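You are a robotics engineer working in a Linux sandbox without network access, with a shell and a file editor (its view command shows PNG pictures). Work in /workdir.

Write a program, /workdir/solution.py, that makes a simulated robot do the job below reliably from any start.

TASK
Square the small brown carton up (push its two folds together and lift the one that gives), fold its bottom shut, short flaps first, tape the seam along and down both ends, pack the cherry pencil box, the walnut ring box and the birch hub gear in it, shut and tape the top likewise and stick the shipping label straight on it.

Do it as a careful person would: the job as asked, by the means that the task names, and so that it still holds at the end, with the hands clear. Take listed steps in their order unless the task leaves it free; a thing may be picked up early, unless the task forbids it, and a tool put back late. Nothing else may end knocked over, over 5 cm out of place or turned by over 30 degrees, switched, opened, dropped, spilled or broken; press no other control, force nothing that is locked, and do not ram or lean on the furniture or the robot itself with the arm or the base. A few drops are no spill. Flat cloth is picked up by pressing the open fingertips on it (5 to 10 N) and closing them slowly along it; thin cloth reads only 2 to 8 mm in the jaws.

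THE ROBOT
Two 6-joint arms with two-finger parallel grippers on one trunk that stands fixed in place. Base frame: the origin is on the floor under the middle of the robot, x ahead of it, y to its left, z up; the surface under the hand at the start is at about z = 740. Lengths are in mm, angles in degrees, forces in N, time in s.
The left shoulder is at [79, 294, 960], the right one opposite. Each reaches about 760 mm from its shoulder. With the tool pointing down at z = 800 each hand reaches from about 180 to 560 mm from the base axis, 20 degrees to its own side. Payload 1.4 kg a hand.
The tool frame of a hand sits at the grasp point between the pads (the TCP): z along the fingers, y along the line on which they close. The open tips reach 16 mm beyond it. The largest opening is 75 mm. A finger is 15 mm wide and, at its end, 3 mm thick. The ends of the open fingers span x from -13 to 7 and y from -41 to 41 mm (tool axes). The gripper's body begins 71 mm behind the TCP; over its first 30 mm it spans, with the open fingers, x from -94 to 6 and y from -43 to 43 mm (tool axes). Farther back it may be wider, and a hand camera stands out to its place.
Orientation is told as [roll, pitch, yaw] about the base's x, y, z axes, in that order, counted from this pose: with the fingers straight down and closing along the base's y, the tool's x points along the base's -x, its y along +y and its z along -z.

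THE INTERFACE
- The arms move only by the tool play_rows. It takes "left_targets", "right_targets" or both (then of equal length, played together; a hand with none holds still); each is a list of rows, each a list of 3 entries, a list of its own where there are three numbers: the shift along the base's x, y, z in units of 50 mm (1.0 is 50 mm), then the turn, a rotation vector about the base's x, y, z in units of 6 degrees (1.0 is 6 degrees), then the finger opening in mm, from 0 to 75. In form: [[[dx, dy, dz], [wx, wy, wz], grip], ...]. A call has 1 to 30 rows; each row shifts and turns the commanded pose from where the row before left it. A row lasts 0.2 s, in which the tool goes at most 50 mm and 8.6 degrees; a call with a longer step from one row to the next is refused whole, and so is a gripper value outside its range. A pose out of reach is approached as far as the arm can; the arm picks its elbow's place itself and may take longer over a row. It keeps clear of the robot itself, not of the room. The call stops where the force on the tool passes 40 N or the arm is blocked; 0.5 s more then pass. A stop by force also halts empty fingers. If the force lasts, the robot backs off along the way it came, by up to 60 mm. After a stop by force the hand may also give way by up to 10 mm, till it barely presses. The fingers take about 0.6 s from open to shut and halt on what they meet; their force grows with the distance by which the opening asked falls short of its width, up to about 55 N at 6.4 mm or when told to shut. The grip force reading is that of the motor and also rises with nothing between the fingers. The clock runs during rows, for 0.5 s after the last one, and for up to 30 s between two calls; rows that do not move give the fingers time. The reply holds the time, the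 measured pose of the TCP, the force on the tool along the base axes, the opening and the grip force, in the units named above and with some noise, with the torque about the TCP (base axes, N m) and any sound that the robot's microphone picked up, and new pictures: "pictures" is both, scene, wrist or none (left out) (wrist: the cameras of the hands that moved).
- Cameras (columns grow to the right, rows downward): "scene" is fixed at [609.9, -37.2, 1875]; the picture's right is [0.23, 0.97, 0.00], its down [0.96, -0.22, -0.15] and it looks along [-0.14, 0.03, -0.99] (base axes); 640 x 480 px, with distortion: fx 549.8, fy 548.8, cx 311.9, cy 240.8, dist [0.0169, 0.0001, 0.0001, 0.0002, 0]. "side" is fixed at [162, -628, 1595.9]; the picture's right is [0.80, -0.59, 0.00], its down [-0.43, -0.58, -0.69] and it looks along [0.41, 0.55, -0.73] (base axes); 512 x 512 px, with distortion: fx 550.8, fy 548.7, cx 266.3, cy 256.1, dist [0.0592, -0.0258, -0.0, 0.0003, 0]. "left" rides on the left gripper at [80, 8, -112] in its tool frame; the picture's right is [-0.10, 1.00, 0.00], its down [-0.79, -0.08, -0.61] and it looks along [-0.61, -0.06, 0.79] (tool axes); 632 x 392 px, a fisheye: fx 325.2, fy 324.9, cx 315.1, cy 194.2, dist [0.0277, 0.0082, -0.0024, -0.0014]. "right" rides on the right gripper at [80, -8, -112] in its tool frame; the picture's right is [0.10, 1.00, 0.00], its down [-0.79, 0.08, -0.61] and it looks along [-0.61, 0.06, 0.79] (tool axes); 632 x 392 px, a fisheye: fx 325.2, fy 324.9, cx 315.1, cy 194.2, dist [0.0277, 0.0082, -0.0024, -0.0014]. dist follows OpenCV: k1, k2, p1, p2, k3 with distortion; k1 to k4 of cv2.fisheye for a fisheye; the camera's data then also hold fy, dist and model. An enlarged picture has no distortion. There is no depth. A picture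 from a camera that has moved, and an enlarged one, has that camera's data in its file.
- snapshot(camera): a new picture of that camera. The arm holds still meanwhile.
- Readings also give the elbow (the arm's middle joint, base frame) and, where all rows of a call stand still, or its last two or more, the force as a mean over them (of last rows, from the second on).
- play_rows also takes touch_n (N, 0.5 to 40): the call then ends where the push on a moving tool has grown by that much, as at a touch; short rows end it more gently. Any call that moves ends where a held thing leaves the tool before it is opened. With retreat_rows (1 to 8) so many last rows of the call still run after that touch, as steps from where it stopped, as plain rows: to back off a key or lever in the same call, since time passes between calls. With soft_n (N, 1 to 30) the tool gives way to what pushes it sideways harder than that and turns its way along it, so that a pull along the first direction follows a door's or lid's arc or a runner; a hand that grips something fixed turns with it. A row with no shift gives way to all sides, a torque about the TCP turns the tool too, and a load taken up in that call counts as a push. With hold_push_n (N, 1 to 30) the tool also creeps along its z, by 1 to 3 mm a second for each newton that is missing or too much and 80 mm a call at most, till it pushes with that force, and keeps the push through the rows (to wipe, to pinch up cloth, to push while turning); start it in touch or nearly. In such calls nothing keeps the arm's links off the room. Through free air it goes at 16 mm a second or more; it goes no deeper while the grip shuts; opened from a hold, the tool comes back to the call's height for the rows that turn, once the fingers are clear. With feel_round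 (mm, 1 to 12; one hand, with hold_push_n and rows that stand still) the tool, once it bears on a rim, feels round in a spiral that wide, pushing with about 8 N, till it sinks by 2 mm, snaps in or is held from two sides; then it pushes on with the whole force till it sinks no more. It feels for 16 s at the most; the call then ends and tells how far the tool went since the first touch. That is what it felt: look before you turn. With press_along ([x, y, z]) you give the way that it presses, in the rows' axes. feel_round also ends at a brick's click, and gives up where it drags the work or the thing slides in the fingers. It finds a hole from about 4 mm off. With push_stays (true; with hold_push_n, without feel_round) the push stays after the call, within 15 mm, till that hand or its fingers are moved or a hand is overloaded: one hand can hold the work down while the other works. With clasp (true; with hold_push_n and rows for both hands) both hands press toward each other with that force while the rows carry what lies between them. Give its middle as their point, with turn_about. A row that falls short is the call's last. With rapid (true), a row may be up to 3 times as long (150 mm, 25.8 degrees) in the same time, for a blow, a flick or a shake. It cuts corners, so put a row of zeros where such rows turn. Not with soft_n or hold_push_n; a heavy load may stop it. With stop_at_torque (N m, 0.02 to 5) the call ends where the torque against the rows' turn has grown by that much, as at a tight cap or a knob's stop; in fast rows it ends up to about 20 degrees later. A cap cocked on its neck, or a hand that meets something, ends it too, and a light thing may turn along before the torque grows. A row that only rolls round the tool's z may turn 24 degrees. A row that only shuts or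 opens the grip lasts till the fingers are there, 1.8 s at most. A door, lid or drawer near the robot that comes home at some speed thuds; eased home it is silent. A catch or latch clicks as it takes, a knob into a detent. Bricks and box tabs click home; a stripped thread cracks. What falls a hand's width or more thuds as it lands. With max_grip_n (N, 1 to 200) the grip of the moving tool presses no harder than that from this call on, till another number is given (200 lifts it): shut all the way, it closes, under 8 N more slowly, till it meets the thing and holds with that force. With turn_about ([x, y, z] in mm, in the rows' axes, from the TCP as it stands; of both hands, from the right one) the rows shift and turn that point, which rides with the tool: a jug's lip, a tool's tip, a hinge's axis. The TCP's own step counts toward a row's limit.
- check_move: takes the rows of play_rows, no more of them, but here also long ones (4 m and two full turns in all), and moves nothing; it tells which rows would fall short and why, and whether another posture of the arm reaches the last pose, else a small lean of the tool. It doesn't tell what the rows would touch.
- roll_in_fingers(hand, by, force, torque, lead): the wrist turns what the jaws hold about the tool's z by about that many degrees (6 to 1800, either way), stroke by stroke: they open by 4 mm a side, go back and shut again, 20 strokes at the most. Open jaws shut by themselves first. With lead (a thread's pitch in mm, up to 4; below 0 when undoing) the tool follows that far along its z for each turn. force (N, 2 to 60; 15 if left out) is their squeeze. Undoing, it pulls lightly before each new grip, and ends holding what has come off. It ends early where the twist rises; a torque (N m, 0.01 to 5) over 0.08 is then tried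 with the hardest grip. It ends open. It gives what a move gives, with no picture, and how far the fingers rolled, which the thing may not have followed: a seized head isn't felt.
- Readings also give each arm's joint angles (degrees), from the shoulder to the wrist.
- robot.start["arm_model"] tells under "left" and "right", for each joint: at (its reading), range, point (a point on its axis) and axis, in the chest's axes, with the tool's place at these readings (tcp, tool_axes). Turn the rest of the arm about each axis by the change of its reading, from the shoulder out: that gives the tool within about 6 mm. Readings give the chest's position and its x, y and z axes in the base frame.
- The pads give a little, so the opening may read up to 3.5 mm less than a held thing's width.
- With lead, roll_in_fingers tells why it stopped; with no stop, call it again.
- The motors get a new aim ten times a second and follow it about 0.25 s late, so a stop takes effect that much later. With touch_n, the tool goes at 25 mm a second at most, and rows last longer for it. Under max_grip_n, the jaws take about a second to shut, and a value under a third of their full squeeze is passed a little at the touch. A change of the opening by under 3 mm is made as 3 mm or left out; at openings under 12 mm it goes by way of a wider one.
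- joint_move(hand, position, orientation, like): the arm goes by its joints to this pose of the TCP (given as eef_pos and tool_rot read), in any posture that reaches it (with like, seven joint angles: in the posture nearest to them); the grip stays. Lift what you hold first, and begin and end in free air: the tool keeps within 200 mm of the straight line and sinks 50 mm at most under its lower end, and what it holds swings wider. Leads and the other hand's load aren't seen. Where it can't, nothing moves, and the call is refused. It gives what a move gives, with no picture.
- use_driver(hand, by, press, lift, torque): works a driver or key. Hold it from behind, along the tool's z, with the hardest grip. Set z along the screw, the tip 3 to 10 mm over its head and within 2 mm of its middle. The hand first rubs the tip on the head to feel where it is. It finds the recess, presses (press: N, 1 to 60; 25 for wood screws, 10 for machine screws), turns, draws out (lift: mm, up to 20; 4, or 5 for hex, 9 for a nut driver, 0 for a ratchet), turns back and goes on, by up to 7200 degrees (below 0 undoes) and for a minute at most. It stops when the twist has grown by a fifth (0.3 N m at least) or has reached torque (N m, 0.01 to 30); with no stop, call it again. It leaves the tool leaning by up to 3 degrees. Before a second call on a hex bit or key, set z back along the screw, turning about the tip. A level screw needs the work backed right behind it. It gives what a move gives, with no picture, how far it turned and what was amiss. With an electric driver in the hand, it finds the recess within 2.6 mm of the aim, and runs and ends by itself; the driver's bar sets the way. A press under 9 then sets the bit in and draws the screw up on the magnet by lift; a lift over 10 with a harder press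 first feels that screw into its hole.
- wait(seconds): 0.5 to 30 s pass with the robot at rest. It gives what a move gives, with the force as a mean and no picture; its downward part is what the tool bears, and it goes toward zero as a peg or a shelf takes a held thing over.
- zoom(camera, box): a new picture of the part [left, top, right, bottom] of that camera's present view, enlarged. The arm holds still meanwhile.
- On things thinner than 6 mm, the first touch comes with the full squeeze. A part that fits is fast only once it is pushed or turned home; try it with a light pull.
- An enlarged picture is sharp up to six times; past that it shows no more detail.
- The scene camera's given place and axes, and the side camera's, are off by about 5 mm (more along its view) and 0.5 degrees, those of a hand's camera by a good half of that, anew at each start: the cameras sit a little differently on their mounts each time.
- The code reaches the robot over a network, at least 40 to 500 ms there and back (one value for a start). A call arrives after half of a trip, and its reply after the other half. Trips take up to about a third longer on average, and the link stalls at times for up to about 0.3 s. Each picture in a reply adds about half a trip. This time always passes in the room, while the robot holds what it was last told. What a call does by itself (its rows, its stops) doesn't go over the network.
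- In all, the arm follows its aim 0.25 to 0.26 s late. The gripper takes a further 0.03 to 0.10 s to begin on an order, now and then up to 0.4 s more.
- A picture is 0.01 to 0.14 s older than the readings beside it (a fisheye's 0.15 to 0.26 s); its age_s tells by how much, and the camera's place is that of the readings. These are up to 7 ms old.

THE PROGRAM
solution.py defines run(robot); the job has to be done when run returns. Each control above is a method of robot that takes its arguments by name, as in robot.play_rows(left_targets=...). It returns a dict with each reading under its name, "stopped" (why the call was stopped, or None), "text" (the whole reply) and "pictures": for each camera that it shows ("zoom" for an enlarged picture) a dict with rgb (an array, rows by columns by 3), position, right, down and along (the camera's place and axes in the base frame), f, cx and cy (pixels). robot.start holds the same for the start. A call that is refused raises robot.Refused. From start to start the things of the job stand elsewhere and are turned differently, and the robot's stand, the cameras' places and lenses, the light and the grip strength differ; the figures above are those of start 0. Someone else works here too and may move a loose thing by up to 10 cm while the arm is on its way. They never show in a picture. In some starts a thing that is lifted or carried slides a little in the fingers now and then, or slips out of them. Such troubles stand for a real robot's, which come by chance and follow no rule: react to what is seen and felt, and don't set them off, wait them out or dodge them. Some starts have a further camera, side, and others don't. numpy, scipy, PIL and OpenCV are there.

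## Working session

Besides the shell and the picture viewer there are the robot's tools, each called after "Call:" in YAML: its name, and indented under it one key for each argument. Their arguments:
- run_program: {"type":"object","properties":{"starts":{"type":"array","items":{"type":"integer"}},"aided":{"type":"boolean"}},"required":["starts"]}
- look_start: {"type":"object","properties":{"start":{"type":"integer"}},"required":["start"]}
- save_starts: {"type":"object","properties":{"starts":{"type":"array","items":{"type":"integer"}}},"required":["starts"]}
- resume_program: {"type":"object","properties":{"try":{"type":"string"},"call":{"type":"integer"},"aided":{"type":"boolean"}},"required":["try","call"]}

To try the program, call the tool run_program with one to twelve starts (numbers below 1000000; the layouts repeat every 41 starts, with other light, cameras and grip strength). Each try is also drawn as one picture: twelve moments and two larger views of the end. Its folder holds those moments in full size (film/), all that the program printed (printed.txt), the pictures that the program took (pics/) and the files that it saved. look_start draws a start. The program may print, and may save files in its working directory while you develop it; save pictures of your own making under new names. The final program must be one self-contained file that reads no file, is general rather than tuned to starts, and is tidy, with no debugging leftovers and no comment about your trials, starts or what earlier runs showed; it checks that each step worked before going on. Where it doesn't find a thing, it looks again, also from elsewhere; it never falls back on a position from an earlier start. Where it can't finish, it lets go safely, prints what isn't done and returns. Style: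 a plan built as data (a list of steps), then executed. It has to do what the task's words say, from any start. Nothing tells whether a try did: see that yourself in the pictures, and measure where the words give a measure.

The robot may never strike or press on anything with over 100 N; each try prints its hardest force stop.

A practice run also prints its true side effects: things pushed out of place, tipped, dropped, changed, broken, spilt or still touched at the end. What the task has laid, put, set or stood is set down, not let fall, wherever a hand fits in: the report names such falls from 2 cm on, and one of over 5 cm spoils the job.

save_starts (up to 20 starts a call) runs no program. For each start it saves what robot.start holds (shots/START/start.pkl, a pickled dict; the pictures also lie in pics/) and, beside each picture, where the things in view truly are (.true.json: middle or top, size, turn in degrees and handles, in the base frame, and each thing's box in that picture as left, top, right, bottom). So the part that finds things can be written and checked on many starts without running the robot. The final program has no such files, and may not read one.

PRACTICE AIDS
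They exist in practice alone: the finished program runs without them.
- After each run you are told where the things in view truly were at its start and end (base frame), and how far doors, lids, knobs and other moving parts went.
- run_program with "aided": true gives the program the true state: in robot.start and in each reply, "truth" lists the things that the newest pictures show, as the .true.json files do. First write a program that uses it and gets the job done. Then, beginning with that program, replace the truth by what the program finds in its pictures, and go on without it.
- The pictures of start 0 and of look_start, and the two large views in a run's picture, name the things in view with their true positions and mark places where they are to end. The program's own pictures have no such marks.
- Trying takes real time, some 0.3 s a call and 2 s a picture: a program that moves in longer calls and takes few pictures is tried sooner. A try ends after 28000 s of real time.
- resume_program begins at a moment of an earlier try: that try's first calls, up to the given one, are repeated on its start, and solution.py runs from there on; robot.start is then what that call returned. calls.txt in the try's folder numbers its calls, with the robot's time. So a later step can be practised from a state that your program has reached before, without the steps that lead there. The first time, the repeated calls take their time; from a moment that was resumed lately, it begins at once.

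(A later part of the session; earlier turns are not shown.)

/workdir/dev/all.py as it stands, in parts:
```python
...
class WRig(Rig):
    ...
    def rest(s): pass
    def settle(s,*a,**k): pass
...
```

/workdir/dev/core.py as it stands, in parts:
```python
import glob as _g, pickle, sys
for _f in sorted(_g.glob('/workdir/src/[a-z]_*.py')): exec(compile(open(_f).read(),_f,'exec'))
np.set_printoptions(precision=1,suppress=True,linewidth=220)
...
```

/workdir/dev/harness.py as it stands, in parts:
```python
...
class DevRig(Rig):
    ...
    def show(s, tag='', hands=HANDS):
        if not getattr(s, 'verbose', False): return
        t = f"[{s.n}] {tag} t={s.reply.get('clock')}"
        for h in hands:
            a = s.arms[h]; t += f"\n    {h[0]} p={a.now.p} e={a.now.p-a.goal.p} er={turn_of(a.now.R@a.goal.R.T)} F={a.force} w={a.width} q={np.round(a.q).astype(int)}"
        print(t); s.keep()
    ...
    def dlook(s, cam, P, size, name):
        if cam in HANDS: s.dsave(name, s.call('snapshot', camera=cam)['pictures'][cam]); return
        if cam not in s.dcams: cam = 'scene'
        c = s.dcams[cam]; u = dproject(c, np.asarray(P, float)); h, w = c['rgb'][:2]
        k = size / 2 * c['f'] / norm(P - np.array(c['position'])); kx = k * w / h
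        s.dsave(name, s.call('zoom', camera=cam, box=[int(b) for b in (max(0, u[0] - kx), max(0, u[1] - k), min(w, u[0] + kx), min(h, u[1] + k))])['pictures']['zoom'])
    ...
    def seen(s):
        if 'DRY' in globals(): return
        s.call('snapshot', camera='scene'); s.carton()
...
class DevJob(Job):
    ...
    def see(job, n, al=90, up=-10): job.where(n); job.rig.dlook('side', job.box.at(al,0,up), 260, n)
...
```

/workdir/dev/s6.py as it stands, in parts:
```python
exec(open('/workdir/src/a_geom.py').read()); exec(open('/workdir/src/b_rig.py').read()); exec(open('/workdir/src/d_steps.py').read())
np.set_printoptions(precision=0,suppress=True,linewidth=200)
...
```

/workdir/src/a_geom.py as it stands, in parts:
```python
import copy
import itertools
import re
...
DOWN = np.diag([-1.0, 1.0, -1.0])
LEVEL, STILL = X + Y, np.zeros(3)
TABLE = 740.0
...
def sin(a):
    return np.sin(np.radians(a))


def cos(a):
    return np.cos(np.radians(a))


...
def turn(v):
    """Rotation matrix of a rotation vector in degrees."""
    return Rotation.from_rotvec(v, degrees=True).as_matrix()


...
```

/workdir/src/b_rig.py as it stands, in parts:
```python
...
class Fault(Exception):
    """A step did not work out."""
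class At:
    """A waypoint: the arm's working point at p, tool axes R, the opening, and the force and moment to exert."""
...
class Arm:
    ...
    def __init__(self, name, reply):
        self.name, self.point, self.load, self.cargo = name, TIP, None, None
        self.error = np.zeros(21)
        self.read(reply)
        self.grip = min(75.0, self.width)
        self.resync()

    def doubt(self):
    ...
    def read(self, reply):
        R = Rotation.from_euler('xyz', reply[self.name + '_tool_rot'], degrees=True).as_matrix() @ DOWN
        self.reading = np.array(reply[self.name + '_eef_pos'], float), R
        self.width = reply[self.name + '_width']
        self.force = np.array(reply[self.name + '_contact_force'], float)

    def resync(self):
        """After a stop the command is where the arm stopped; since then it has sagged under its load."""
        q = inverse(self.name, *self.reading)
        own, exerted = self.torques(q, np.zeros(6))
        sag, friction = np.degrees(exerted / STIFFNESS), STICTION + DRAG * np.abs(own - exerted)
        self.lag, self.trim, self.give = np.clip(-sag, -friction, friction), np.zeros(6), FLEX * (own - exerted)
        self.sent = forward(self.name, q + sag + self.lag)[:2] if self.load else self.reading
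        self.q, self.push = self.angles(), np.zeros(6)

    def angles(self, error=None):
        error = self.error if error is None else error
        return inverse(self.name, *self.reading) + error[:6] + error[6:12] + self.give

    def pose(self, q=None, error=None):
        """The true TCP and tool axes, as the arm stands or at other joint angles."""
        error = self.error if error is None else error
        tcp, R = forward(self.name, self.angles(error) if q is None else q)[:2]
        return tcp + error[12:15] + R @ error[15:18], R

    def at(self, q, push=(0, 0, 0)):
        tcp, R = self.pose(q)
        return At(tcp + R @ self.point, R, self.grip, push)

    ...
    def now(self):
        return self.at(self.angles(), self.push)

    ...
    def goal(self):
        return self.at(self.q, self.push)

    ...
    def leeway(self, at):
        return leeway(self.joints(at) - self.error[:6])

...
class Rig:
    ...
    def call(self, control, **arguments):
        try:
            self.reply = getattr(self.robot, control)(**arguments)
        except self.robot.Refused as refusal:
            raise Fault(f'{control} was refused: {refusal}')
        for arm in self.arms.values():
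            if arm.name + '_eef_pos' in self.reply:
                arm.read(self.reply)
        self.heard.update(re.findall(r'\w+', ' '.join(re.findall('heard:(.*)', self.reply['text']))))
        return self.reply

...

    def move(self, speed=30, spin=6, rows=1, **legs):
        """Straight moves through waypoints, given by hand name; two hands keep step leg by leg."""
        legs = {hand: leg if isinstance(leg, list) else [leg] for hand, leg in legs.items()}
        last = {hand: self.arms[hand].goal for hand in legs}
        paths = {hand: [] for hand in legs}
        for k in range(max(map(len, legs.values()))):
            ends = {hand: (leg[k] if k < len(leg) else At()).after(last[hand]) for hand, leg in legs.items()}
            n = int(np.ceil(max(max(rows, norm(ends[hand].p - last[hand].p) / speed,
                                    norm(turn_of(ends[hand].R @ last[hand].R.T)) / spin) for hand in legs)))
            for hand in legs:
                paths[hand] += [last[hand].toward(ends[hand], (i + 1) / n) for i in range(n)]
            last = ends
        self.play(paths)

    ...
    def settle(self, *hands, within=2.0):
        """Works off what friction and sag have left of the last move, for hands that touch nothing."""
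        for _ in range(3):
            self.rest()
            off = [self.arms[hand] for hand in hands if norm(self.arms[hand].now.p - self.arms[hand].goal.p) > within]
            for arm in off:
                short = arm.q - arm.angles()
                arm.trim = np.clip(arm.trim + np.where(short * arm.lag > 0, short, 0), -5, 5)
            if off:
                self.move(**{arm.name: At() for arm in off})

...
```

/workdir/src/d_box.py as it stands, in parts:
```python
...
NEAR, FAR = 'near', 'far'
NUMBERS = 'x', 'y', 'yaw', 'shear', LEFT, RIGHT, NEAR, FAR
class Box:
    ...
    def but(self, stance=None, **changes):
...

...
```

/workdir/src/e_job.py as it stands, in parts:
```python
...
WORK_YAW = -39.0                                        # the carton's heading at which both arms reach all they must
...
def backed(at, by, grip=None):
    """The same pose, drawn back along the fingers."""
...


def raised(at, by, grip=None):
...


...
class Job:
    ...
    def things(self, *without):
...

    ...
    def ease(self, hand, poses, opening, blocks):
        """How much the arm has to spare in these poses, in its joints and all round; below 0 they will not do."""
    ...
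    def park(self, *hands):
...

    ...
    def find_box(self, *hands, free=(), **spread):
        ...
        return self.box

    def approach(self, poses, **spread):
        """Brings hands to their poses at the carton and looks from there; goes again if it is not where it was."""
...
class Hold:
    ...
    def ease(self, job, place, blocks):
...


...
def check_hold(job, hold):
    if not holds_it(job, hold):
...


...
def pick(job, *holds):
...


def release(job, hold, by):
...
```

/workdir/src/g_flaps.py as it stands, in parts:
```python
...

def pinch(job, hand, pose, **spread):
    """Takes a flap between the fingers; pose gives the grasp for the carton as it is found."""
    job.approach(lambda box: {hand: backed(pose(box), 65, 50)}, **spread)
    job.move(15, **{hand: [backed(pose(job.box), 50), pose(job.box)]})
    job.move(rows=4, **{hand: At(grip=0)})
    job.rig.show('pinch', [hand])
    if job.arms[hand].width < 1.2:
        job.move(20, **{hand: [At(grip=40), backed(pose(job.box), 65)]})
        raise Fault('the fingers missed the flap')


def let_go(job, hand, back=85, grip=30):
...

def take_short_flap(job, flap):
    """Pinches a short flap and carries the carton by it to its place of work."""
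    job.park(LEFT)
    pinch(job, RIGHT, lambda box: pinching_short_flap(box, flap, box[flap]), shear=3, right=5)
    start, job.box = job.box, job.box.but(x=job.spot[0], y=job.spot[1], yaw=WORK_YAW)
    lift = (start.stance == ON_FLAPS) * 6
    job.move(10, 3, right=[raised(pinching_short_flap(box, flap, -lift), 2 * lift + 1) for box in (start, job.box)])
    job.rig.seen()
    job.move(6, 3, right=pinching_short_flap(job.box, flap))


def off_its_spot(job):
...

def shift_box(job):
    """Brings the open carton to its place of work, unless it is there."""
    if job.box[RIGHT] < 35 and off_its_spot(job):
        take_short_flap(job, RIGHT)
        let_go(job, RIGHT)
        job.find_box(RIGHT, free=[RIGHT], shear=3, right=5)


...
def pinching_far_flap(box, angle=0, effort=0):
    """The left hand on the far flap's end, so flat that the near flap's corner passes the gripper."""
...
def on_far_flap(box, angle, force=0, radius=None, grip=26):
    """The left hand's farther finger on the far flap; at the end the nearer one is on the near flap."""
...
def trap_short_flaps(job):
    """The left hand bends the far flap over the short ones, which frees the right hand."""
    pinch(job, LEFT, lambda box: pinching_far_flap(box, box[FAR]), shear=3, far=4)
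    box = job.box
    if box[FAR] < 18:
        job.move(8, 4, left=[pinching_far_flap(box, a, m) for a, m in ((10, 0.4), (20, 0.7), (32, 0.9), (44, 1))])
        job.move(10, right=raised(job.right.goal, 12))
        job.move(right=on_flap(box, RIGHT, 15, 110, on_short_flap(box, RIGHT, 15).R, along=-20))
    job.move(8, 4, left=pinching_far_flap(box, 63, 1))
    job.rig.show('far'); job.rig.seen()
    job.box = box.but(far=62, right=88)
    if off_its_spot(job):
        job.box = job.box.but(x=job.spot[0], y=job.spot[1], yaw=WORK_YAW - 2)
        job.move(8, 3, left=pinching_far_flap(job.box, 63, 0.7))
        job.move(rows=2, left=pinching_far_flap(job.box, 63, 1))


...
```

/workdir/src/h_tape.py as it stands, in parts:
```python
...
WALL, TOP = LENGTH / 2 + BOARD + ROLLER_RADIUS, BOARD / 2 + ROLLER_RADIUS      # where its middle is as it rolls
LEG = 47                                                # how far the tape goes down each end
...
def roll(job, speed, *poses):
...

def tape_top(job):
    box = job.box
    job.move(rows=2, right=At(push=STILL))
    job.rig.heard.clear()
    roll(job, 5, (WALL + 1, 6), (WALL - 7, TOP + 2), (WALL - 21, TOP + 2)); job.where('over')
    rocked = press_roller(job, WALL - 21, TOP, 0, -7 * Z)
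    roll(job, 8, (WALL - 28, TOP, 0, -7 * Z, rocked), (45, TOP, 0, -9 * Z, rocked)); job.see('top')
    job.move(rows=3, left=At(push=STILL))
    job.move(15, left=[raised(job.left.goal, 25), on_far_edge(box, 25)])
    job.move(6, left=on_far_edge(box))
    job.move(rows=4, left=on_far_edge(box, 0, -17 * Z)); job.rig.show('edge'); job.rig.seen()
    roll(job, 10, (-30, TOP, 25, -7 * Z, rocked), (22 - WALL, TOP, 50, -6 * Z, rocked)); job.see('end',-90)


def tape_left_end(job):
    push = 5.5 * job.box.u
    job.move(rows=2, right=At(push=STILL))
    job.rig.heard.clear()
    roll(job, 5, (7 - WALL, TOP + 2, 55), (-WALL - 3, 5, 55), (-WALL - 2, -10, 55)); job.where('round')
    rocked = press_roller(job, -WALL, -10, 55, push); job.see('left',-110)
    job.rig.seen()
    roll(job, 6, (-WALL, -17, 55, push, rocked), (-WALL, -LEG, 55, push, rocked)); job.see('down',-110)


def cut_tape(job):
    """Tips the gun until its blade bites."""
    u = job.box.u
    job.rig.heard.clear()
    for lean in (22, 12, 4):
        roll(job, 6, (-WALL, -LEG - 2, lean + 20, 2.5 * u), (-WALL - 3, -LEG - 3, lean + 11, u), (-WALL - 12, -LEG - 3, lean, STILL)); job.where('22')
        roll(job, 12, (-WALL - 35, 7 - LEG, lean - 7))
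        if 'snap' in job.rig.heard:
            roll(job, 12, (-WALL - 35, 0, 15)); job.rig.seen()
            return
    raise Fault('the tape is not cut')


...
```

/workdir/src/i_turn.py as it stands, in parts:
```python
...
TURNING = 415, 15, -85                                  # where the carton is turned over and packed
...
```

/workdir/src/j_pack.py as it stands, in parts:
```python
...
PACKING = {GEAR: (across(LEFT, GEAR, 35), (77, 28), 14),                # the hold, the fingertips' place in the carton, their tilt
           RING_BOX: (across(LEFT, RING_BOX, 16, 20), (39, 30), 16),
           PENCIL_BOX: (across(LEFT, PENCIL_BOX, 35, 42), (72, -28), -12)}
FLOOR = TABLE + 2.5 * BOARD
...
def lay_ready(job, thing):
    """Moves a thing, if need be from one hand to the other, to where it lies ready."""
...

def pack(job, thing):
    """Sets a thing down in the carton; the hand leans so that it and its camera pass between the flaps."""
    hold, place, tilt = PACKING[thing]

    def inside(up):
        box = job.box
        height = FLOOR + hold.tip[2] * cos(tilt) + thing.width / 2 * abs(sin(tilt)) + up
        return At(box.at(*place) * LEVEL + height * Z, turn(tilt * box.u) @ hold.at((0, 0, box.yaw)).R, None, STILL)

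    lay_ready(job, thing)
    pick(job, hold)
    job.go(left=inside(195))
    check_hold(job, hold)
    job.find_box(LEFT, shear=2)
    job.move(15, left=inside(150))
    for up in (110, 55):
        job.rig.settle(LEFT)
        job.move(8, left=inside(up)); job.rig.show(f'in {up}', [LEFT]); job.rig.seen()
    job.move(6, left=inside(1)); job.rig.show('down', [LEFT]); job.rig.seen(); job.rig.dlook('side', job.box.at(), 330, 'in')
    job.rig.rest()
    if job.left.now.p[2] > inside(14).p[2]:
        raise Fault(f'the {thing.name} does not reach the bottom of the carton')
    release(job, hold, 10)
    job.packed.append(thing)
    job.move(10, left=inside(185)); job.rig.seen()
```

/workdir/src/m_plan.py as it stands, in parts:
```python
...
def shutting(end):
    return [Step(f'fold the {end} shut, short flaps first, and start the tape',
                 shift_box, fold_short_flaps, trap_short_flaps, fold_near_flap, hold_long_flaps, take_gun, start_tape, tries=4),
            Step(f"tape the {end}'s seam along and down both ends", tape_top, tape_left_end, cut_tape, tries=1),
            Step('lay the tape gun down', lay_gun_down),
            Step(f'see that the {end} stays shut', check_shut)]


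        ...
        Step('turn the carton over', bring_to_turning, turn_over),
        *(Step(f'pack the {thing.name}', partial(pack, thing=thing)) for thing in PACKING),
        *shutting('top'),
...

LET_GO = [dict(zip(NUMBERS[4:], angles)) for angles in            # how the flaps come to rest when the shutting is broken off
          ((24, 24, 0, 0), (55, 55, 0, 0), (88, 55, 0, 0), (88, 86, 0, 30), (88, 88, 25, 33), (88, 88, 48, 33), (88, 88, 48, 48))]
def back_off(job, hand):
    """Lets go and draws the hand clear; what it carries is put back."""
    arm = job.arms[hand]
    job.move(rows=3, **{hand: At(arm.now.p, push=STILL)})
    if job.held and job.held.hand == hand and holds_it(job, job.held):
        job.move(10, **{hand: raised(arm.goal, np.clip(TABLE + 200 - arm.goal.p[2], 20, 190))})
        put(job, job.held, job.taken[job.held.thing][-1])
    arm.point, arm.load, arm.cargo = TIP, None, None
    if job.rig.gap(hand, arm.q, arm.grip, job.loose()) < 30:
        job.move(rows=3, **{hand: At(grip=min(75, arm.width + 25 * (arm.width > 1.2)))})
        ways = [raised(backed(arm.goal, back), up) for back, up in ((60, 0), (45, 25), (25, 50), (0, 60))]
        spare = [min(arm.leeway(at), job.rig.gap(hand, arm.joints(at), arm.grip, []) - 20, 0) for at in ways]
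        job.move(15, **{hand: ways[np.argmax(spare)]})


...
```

```bash
cd /workdir; cp -r src src_bak9
python3 - <<'E'
import re
def sub(f,a,b,n=1):
    s=open('/workdir/src/'+f).read(); assert s.count(a)>=1,(f,a); assert n==0 or s.count(a)==n,(f,a,s.count(a)); open('/workdir/src/'+f,'w').write(s.replace(a,b))
# rig
sub('b_rig.py','''    def move(self, speed=30''','''    def resync(self):
        """A stop leaves both commands only roughly known, so each arm is given its own outright."""
        for arm in self.arms.values():
            arm.resync()
        for hand, arm in self.arms.items():
            with contextlib.suppress(Fault):
                self.call('joint_move', hand=hand, position=arm.sent[0].tolist(), like=self.reply[hand + '_joint angles'],
                          orientation=Rotation.from_matrix(arm.sent[1] @ DOWN).as_euler('xyz', degrees=True).tolist())
                arm.q = arm.angles()

    def move(self, speed=30''')
sub('b_rig.py','''                for arm in self.arms.values():
                    arm.resync()
                if retry''','''                self.resync()
                if retry''')
sub('b_rig.py','short, 0), -5, 5)','short, 0), -3, 3)')
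sub('a_geom.py','import copy\n','import contextlib\nimport copy\n')
# flaps
sub('g_flaps.py','''def pinch(job, hand, pose, **spread):
    """Takes a flap between the fingers; pose gives the grasp for the carton as it is found."""
    job.approach(lambda box: {hand: backed(pose(box), 65, 50)}, **spread)
    job.move(15, **{hand: [backed(pose(job.box), 50), pose(job.box)]})
''','''def pinch(job, hand, pose, opening=50, **spread):
    """Takes a flap between the fingers; pose gives the grasp for the carton as it is found."""
    job.approach(lambda box: {hand: backed(pose(box), 65, opening)}, **spread)
    job.move(15, **{hand: backed(pose(job.box), 50)})
    job.rig.settle(hand, within=5)
    job.move(15, **{hand: pose(job.box)})
''')
sub('g_flaps.py',"[At(grip=40), backed(pose(job.box), 65)]","[At(grip=30), backed(pose(job.box), 65)]")
sub('g_flaps.py','''def take_short_flap(job, flap):
    """Pinches a short flap and carries the carton by it to its place of work."""''','''def take_short_flap(job, flap, place):
    """Pinches a short flap and carries the carton by it to this place."""''')
sub('g_flaps.py',"job.box.but(x=job.spot[0], y=job.spot[1], yaw=WORK_YAW)\n    lift","job.box.but(**dict(zip(NUMBERS, place)))\n    lift")
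sub('g_flaps.py','''def shift_box(job):
    """Brings the open carton to its place of work, unless it is there."""
    if job.box[RIGHT] < 35 and off_its_spot(job):
        take_short_flap(job, RIGHT)
        let_go(job, RIGHT)
        job.find_box(RIGHT, free=[RIGHT], shear=3, right=5)
''','''def shift_box(job, place):
    take_short_flap(job, RIGHT, place)
    let_go(job, RIGHT)
    job.find_box(RIGHT, free=[RIGHT], shear=3, right=5)


def bring_to_shutting(job):
    if job.box[RIGHT] < 35 and off_its_spot(job):
        shift_box(job, (*job.spot, WORK_YAW))
''')
sub('g_flaps.py',"    take_short_flap(job, flap)\n","    take_short_flap(job, flap, (*job.spot, WORK_YAW))\n")
sub('g_flaps.py',"pinching_far_flap(box, box[FAR]), shear=3, far=4)","pinching_far_flap(box, box[FAR]), 50 if job.box[FAR] < 18 else 34, shear=3, far=4)")
s=open('/workdir/src/g_flaps.py').read()
s+='''

def press_long_flaps(job):
    """The left hand takes the same hold on flaps that are shut already."""
    box = job.approach(lambda box: {LEFT: raised(on_far_flap(box, 90), 60)}, shear=2)
    job.move(10, left=on_far_flap(box, 90))
    job.move(rows=5, left=on_far_flap(box, 90, 19))
'''
open('/workdir/src/g_flaps.py','w').write(s)
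# tape
sub('h_tape.py','''def tape_top(job):''','''def start_afresh(job):
    """After a strip has failed, the flaps are held shut again and a new one is started."""
    if job.attempt:
        shut = min(job.box[NEAR], job.box[FAR]) > 75
        for action in ((press_long_flaps,) if shut else FOLDING) + (take_gun, start_tape):
            action(job)


def tape_top(job):''')
sub('h_tape.py','''    job.move(rows=2, right=At(push=STILL))
    job.rig.heard.clear()
    roll(job, 5, (WALL + 1, 6)''','''    job.move(rows=2, right=At(push=STILL))
    job.rig.heard.discard('rip')
    roll(job, 5, (WALL + 1, 6)''')
sub('h_tape.py','''    job.move(rows=2, right=At(push=STILL))
    job.rig.heard.clear()
    roll(job, 5, (7 - WALL''','''    job.move(rows=2, right=At(push=STILL))
    job.rig.heard.discard('rip')
    roll(job, 5, (7 - WALL''')
sub('h_tape.py','''    roll(job, 6, (-WALL, -17, 55, push, rocked), (-WALL, -LEG, 55, push, rocked)); job.see('down',-110)
''','''    if 'snap' in job.rig.heard:
        raise Fault('the tape has been cut too soon')
    roll(job, 6, (-WALL, -17, 55, push, rocked), (-WALL, -LEG, 55, push, rocked)); job.see('down',-110)
''')
sub('h_tape.py','''    u = job.box.u
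    job.rig.heard.clear()
''','''    u = job.box.u
''')
s=open('/workdir/src/g_flaps.py').read()
s+='''

FOLDING = bring_to_shutting, fold_short_flaps, trap_short_flaps, fold_near_flap, hold_long_flaps
'''
open('/workdir/src/g_flaps.py','w').write(s)
# pack
s=open('/workdir/src/j_pack.py').read()
s=s[:s.index('def pack(job, thing):')]+'''def inside(box, thing, up):
    """The thing held so high over its place in the carton; the hand leans so that it and its camera pass between the flaps."""
    hold, place, tilt = PACKING[thing]
    height = FLOOR + hold.tip[2] * cos(tilt) + thing.width / 2 * abs(sin(tilt)) + up
    return At(box.at(*place) * LEVEL + height * Z, turn(tilt * box.u) @ hold.at((0, 0, box.yaw)).R, None, STILL)


def bring_to_packing(job):
    poses = [inside(job.box, thing, up) for thing in PACKING for up in (0, 195)]
    if (np.abs(job.box.numbers[:3] - TURNING) > (25, 25, 8)).any() and job.ease(LEFT, poses, 75, job.things()) < 0:
        shift_box(job, TURNING)
        job.park(RIGHT)


def pack(job, thing):
    """Sets a thing down in the carton, on its bottom or on what lies there."""
    hold = PACKING[thing][0]
    lay_ready(job, thing)
    pick(job, hold)
    box = job.approach(lambda box: {LEFT: inside(box, thing, 195)}, shear=2)
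    check_hold(job, hold)
    job.move(15, left=[inside(box, thing, 185), inside(box, thing, 150)])
    for up in (110, 55):
        job.rig.settle(LEFT)
        job.move(8, left=inside(box, thing, up)); job.rig.show(f'in {up}', [LEFT]); job.rig.seen()
    job.move(6, left=inside(box, thing, 1)); job.rig.show('down', [LEFT]); job.rig.seen(); job.rig.dlook('side', job.box.at(), 330, 'in')
    job.rig.rest()
    short = job.left.now.p[2] - job.left.goal.p[2]
    if short > 35:
        raise Fault(f'the {thing.name} does not go down into the carton')
    if short > 10:
        job.move(6, left=inside(box, thing, short - 3))
    release(job, hold, 10)
    job.packed.append(thing)
    job.move(10, left=inside(box, thing, 185)); job.rig.seen()
'''
open('/workdir/src/j_pack.py','w').write(s)
# plan
sub('m_plan.py','''shift_box, fold_short_flaps, trap_short_flaps, fold_near_flap, hold_long_flaps, take_gun, start_tape, tries=4),''','''*FOLDING, take_gun, start_tape, tries=4),''')
sub('m_plan.py','''start the tape',
                 *FOLDING''','''start the tape', *FOLDING''')
sub('m_plan.py','''both ends", tape_top, tape_left_end, cut_tape, tries=1)''','''both ends", start_afresh, tape_top, tape_left_end, cut_tape)''')
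sub('m_plan.py',"{thing.name}', partial(pack","{thing.name}', bring_to_packing, partial(pack")
sub('m_plan.py','''        job.move(10, **{hand: raised(arm.goal, np.clip(TABLE + 200 - arm.goal.p[2], 20, 190))})
''','''        ways = [raised(arm.goal, up) for up in np.linspace(max(TABLE + 230 - arm.goal.p[2], 20), 20, 8)]
        job.move(10, **{hand: max(ways, key=lambda at: min(arm.leeway(at), 3))})
''')
sub('m_plan.py',"LET_GO = [dict(zip(NUMBERS[4:], angles)) for angles in ","LET_GO = [dict(zip(NUMBERS[4:], angles)) for angles in ")
E
grep -n "shift_box\|take_short_flap" src/*.py dev/all.py; cat src/f_form.py
```

```text
src/g_flaps.py:31:def take_short_flap(job, flap, place):
src/g_flaps.py:46:def shift_box(job, place):
src/g_flaps.py:47:    take_short_flap(job, RIGHT, place)
src/g_flaps.py:54:        shift_box(job, (*job.spot, WORK_YAW))
src/g_flaps.py:59:    take_short_flap(job, flap, (*job.spot, WORK_YAW))
src/j_pack.py:79:        shift_box(job, TURNING)

# ----------------------------------------------------------------------------- forming the carton

FORMING = 410, 0, -75                                   # where the tube is stood to be squared
OPENED = 14                                             # from this angle on a finger fits into the lying tube


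def on_flat(hand, place, point, up=0, push=STILL):
    """The shut fingertips on a point of the flat carton, leaning as far as the arm's reach asks."""
    p = vec(*place[:2], TABLE + 10 + up) + turn(place[2] * Z) @ point
    way = p - vec(60, 300 * SIDE[hand], p[2])
    return At(p, tool(yaw_of(way), np.interp(norm(way), (250, 400, 680), (-10, 12, 48))), 0, push)


def next_stroke(job):
    """Places that bring the flat carton nearer to its goal, past the things around it; none once it is there."""
    now = job.box.numbers[:3]
    off = (job.opening_place - now) * (1, 1, 0) + wrap(job.opening_place[2] - now[2]) * Z
    room = job.room(FLAT_CARTON.balls, now)
    if (np.abs(off) < (11, 15, 5)).all():
        return []
    steps = np.array([off * LEVEL + aside + a * np.clip(off[2], -42, 42) * Z for aside in grid(90, 15) for a in np.linspace(0, 1, 7)])
    parts = np.linspace(0, 1, 7)
    least = np.min([job.room(FLAT_CARTON.balls, now + t * steps) for t in parts[1:]], 0)
    cost = norm((off - steps) * (1, 1, 4)) + 20 * np.maximum(min(room, job.room(FLAT_CARTON.balls, now + off), 15) - 2 - least, 0)
    return [now + t * steps[cost.argmin()] for t in parts]


def slide_flat(job):
    """Slides the flat carton under the fingertips of both hands to where it can be opened."""
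    def touching(place, *how):
        line = heading(-90 - (places[0][2] + places[-1][2]) / 2)
        return {hand: on_flat(hand, place, -SIDE[hand] * line / np.abs(line / (145, 98, 1)).max(), *how) for hand in HANDS}

    def dragging(before, place):
        ways = {hand: at.p - touching(before)[hand].p for hand, at in touching(place).items()}
        return {hand: At(at.p, at.R, push=4 * ways[hand] / max(norm(ways[hand]), 2) - 7 * Z) for hand, at in touching(place).items()}

    for _ in range(8):
        if not (places := next_stroke(job)):
            return
        if norm(job.approach(lambda box: touching(box.numbers[:3], 70)).numbers[:3] - places[0]) > 12:
            continue
        job.move(15, **touching(places[0], 15))
        job.move(5, **touching(places[0]))
        job.move(rows=4, **touching(places[0], 0, -7 * Z)); job.rig.show('pressed')
        job.move(10, **together(*map(dragging, places, places[1:]))); job.rig.show('slid')
        for _ in range(2):
            lags = {hand: (at.p - job.arms[hand].now.p) * LEVEL for hand, at in touching(places[-1]).items()}
            if max(map(norm, lags.values())) > 6:
                job.move(10, **{hand: At(job.arms[hand].goal.p + np.clip(lag, -20, 20)) for hand, lag in lags.items()}); job.rig.show('more')
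        job.move(rows=3, **touching(places[-1]))
        job.move(15, **touching(places[-1], 70))
        job.box = flat_box(*places[-1])
        job.park(*HANDS)
        job.find_box(*HANDS, free=HANDS)
    raise Fault('the flat carton does not follow the fingers')


def at_fold(box, hand, out, up):
    """The shut fingers beyond one fold of the flat carton, their flat side toward it."""
    inward, lean = SIDE[hand] * box.u, 30 * (hand == LEFT)
    return At(box.middle * LEVEL - (186 + out) * inward + (TABLE + up) * Z, aim(tan(lean) * inward - Z, box.up), 0, STILL)


def open_flat(job):
    """Pushes the two folds together and lifts the right one, so that the carton opens into a tube."""
    def pressing(force):
        return At(foot, push=max(force - 7, 6) * u - 18 * Z)

    def lifting(angle, force=0, out=6):
        return At(corner + (out + WIDTH * cos(angle)) * u + (1 + WIDTH * sin(angle) - np.interp(angle, (10, 60), (0, 18))) * Z,
                  aim(-tan(np.interp(angle, (28, 70, 90), (0, 5, 20))) * u - Z, box.up), 0, -force * u)

    if job.box.shear > OPENED:
        return
    slide_flat(job)
    box = job.approach(lambda box: {hand: at_fold(box, hand, 20, 90) for hand in HANDS})
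    job.move(**{hand: at_fold(box, hand, 20, 35) for hand in HANDS})
    if norm(job.find_box(*HANDS).middle - box.middle) > 20:
        raise Fault('the carton has been moved')
    box = job.box
    u, out = box.u, {LEFT: 10, RIGHT: 16}
    job.move(**{hand: at_fold(box, hand, out[hand], 12) for hand in HANDS})
    job.move(3, rows=5, **{hand: [at_fold(box, hand, out[hand], -3), At(push=-5 * Z)] for hand in HANDS})
    for hand in HANDS:
        print('touch', hand, job.eyes.touched(hand, TABLE))
    foot = job.left.now.p
    job.move(8, rows=3, left=pressing(0), right=[at_fold(box, RIGHT, -4, 4), At(at_fold(box, RIGHT, -8, 3.5).p, push=-12 * u)])
    job.rig.show('pushed')
    job.rig.rest()
    tip, most = job.right.now.p, 29 - 5 * (job.attempt % 2)
    corner = box.middle * LEVEL + max(TABLE, tip[2] - 4) * Z + ((tip - box.middle) @ u - WIDTH - 3) * u
    angles = 2, 2.5, 3, 3.5, *np.arange(4, 9, 0.7), 11, 13, 16, *range(20, 86, 5)
    forces = np.interp(angles, (1.5, 4, 9, 16, 25, 35, 60, 75), (13, most, most, 22, 14, 10, 4, 2))
    job.move(left=[*map(pressing, forces)], right=[*map(lifting, angles, forces)])
    job.rig.show('up'); job.rig.seen()
    job.move(right=[*map(lifting, (70, 55, 40, 25)), lifting(20, out=46), raised(lifting(20, out=46), 110)])
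    job.move(rows=3, left=At(push=STILL))
    job.move(left=At(job.left.goal.p - 25 * u + 110 * Z))
    middle = corner - (LENGTH - WIDTH * cos(26)) / 2 * u
    job.box = box.but(x=middle[0], y=middle[1], shear=26)
    if job.find_box(*HANDS, free=HANDS, shear=10).shear < OPENED:
        raise Fault('the carton stayed flat')


def stand_on_flaps(job):
    """Pinches the upper bottom flap of the lying tube and swings the tube onto its top flaps."""
    def swinging(angle, way, up=0, grip=None, back=0):
        box, end = job.box, job.box.but(ON_FLAPS, **dict(zip(NUMBERS, FORMING)))
        u = heading(box.yaw + way * (end.yaw - box.yaw))
        rim = turn(-angle * u) @ np.cross(u, Z)
        hinge = (1 - way) * (box.crease(FAR)[0] - 40 * box.u) + way * (end.crease(FAR)[0] - 40 * end.u)
        hinge[2] = TABLE + (HEIGHT + FLAP) * sin(angle) + (5 + WIDTH * sin(box.shear)) * cos(angle) + up
        inward = -turn(-max(45 - angle, 0) * u) @ rim
        return At(hinge + 52 * rim - back * inward, aim(inward + tan(30) * u, -u), grip, STILL)

    job.park(RIGHT)
    job.approach(lambda box: {LEFT: swinging(0, 0, 50, 54, 22)}, shear=3)
    job.move(left=swinging(0, 0, -6, 54, 22))
    job.move(10, left=swinging(0, 0, -2, 54, -8))
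    job.move(rows=5, left=swinging(0, 0, 18, 0, -4))
    job.rig.show('pinch')
    if job.left.width < 1.2:
        raise Fault('the fingers missed the bottom flap')
    job.move(20, left=[swinging(45, 0.1, 25), swinging(62, 0.6, 25), swinging(90, 1, 25)])
    job.move(8, left=swinging(90, 1, -1))
    job.move(rows=3, left=At(grip=30))
    job.move(left=backed(job.left.goal, 80))
    job.box = job.box.but(ON_FLAPS, **dict(zip(NUMBERS, FORMING)))
    job.study_box([LEFT], 1, shear=5)


def on_diagonal(box, shear, out=0, up=0, force=0):
    """The sides of the shut fingers on the two sharp corners of the standing tube."""
    diagonal, poses = unit(LENGTH * box.u + WIDTH * box.s), {}
    ahead = cos(52) * np.cross(Z, diagonal) - sin(52) * Z
    half = np.hypot(LENGTH + WIDTH * cos(shear), WIDTH * sin(shear)) / 2
    for hand in HANDS:
        inward = SIDE[hand] * diagonal
        poses[hand] = At(box.middle - (half + 5 + out) * inward + 30 * ahead + up * Z,
                         aim(ahead + tan(17) * inward, np.cross(diagonal, -ahead)), 0, force * inward)
    return poses


def square_up(job):
    """Squeezes the long diagonal past square, so far that the tube springs back square."""
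    shear = 145
    for attempt in range(4):
        box = job.approach(lambda box: on_diagonal(box, box.shear, 45, 60), shear=4)
        job.move(**on_diagonal(box, box.shear, 25))
        job.move(8, **together(on_diagonal(box, box.shear, 3),
                               *(on_diagonal(box, a, force=3) for a in np.linspace(box.shear + 15, shear, 4))))
        job.rig.show('squeezed'); job.rig.seen()
        job.move(10, **together(on_diagonal(box, 100), on_diagonal(box, 80, 25)))
        job.move(**on_diagonal(box, 80, 45, 110))
        job.box = box.but(yaw=yaw_of(LENGTH * box.u + WIDTH * box.s) - atan2(WIDTH, LENGTH), shear=96)
        box = job.find_box(*HANDS, shear=10)
        if box.shear > 93:
            return
        shear += 98 - box.shear
    raise Fault('the carton does not stay square')
```

```bash
cd /workdir; for s in 44 46 51 55 61 69 72 77; do echo "$s: $(grep -E "heard|\] (wall|over|top|end|round|left|down|22) \[" runs/097_start$s/log.txt | sed -E "s/ *\[[0-9]+\] >> \['heard: //; s/'\]//; s/\[[0-9]+\] ([a-z0-9]+) .*/<\1>/; s/rip(, rip)*/r/g" | tr '\n' ' ')"; done
```

```text
44: r <wall> <over> r r <top> r <end> <round> <left> r <down> snap <22> r snap, r <wall> <over> r r <top> r <end> <round> r <left> r, snap, r <down> snap <22> 
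46: r r <wall> <over> r r <top> r <end> <round> r <left> r <down> snap <22> r snap, r <wall> <over> r r <top> r <end> <round> r <left> r, snap, r <down> snap <22> 
51: r r <wall> <over> r r <top> r <end> <round> r <left> r <down> snap <22> r snap, r <wall> <over> r r <top> r <end> <round> r <left> r, snap, r <down> r, snap <22> 
55: r r <wall> <over> r r <top> r <end> <round> r <left> r <down> snap <22> r snap, r <wall> <over> r r <top> r <end> <round> r <left> r, snap, r <down> snap <22> 
61: r r <wall> <over> r r <top> r <end> <round> r <left> r <down> snap <22> r r <wall> <over> r r <top> r <end> <round> r <left> r, snap, r <down> snap <22> 
69: r r <wall> <over> r r <top> r <end> <round> r <left> r <down> snap <22> r r <wall> <over> r r <top> r <end> <round> r <left> r <down> snap, r, snap, r, snap <22> 
72: r r <wall> <over> r r <top> r r <end> <round> r <left> r <down> snap <22> r snap, r <wall> <over> r r <top> r <end> <round> r <left> r, snap, r <down> snap <22> 
77: r r <wall> <over> r r <top> r <end> <round> r <left> r <down> snap <22> r snap, r <wall> <over> r r <top> r <end> <round> r <left> r, snap, r <down> snap <22> 
```

```bash
cd /workdir; ls; cat dev/e.py; wc -l src/*; cat dev/x.sh
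```

```text
__pycache__
dev
pics
runs
shots
solution.py
src
src_bak1
src_bak2
src_bak3
src_bak4
src_bak5
src_bak6
src_bak7
src_bak8
src_bak9
start0
def exp(robot):
    j = DevJob(robot); r = j.rig; r.verbose = True
    def jm(hand):
        a = r.arms[hand]; p, R = a.sent; t0 = r.reply.get('clock')
        try:
            rep = r.call('joint_move', hand=hand, position=p.tolist(), orientation=Rotation.from_matrix(R @ DOWN.T).as_euler('xyz', degrees=True).tolist(), like=r.reply[hand + '_joint angles'])
            print(rep["stopped"], rep["clock"])
        except Fault as f: print(f)
        r.rested = False; r.rest(); r.show('jm ' + hand)
    r.travel(RIGHT, PARKED); r.travel(LEFT, PARKED); r.rest(); r.show('parked')
    jm(RIGHT)
    r.right.sent = r.right.sent[0] + vec(10, 8, -10), turn(vec(2, 2, 0)) @ r.right.sent[1]
    r.travel(RIGHT, At(vec(400, -300, 950), tool(0, 20))); r.rest(); r.show('offset')
    r.travel(LEFT, At(vec(380, 235, 800), tool(0, 20), 0)); r.move(5, left=At(vec(380, 235, 742))); r.move(rows=4, left=At(push=-15 * Z)); r.rest(); r.show('pressing')
    jm(RIGHT)
    r.move(10, right=At(vec(400, -330, 900))); r.rest(); r.show('moved')
    jm(LEFT)
    r.move(rows=3, left=At(push=STILL)); r.move(10, left=At(vec(380, 235, 800))); r.rest(); r.show('up')
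    r.move(10, right=At(vec(400, -300, 950)), left=At(vec(380, 260, 830))); r.rest(); r.show('both')
   180 src/a_geom.py
    50 src/a_solid.py
   297 src/b_rig.py
   337 src/c_view.py
    62 src/d_box.py
    55 src/d_things.py
   267 src/e_job.py
    81 src/e_survey.py
   162 src/f_form.py
   206 src/g_flaps.py
   182 src/h_tape.py
    79 src/i_turn.py
   103 src/j_pack.py
   108 src/k_label.py
   111 src/m_plan.py
  2280 total
#!/bin/bash
cd /workdir; cat src/[a-z]_*.py dev/harness.py dev/e.py > solution.py; python3 -m py_compile solution.py
```

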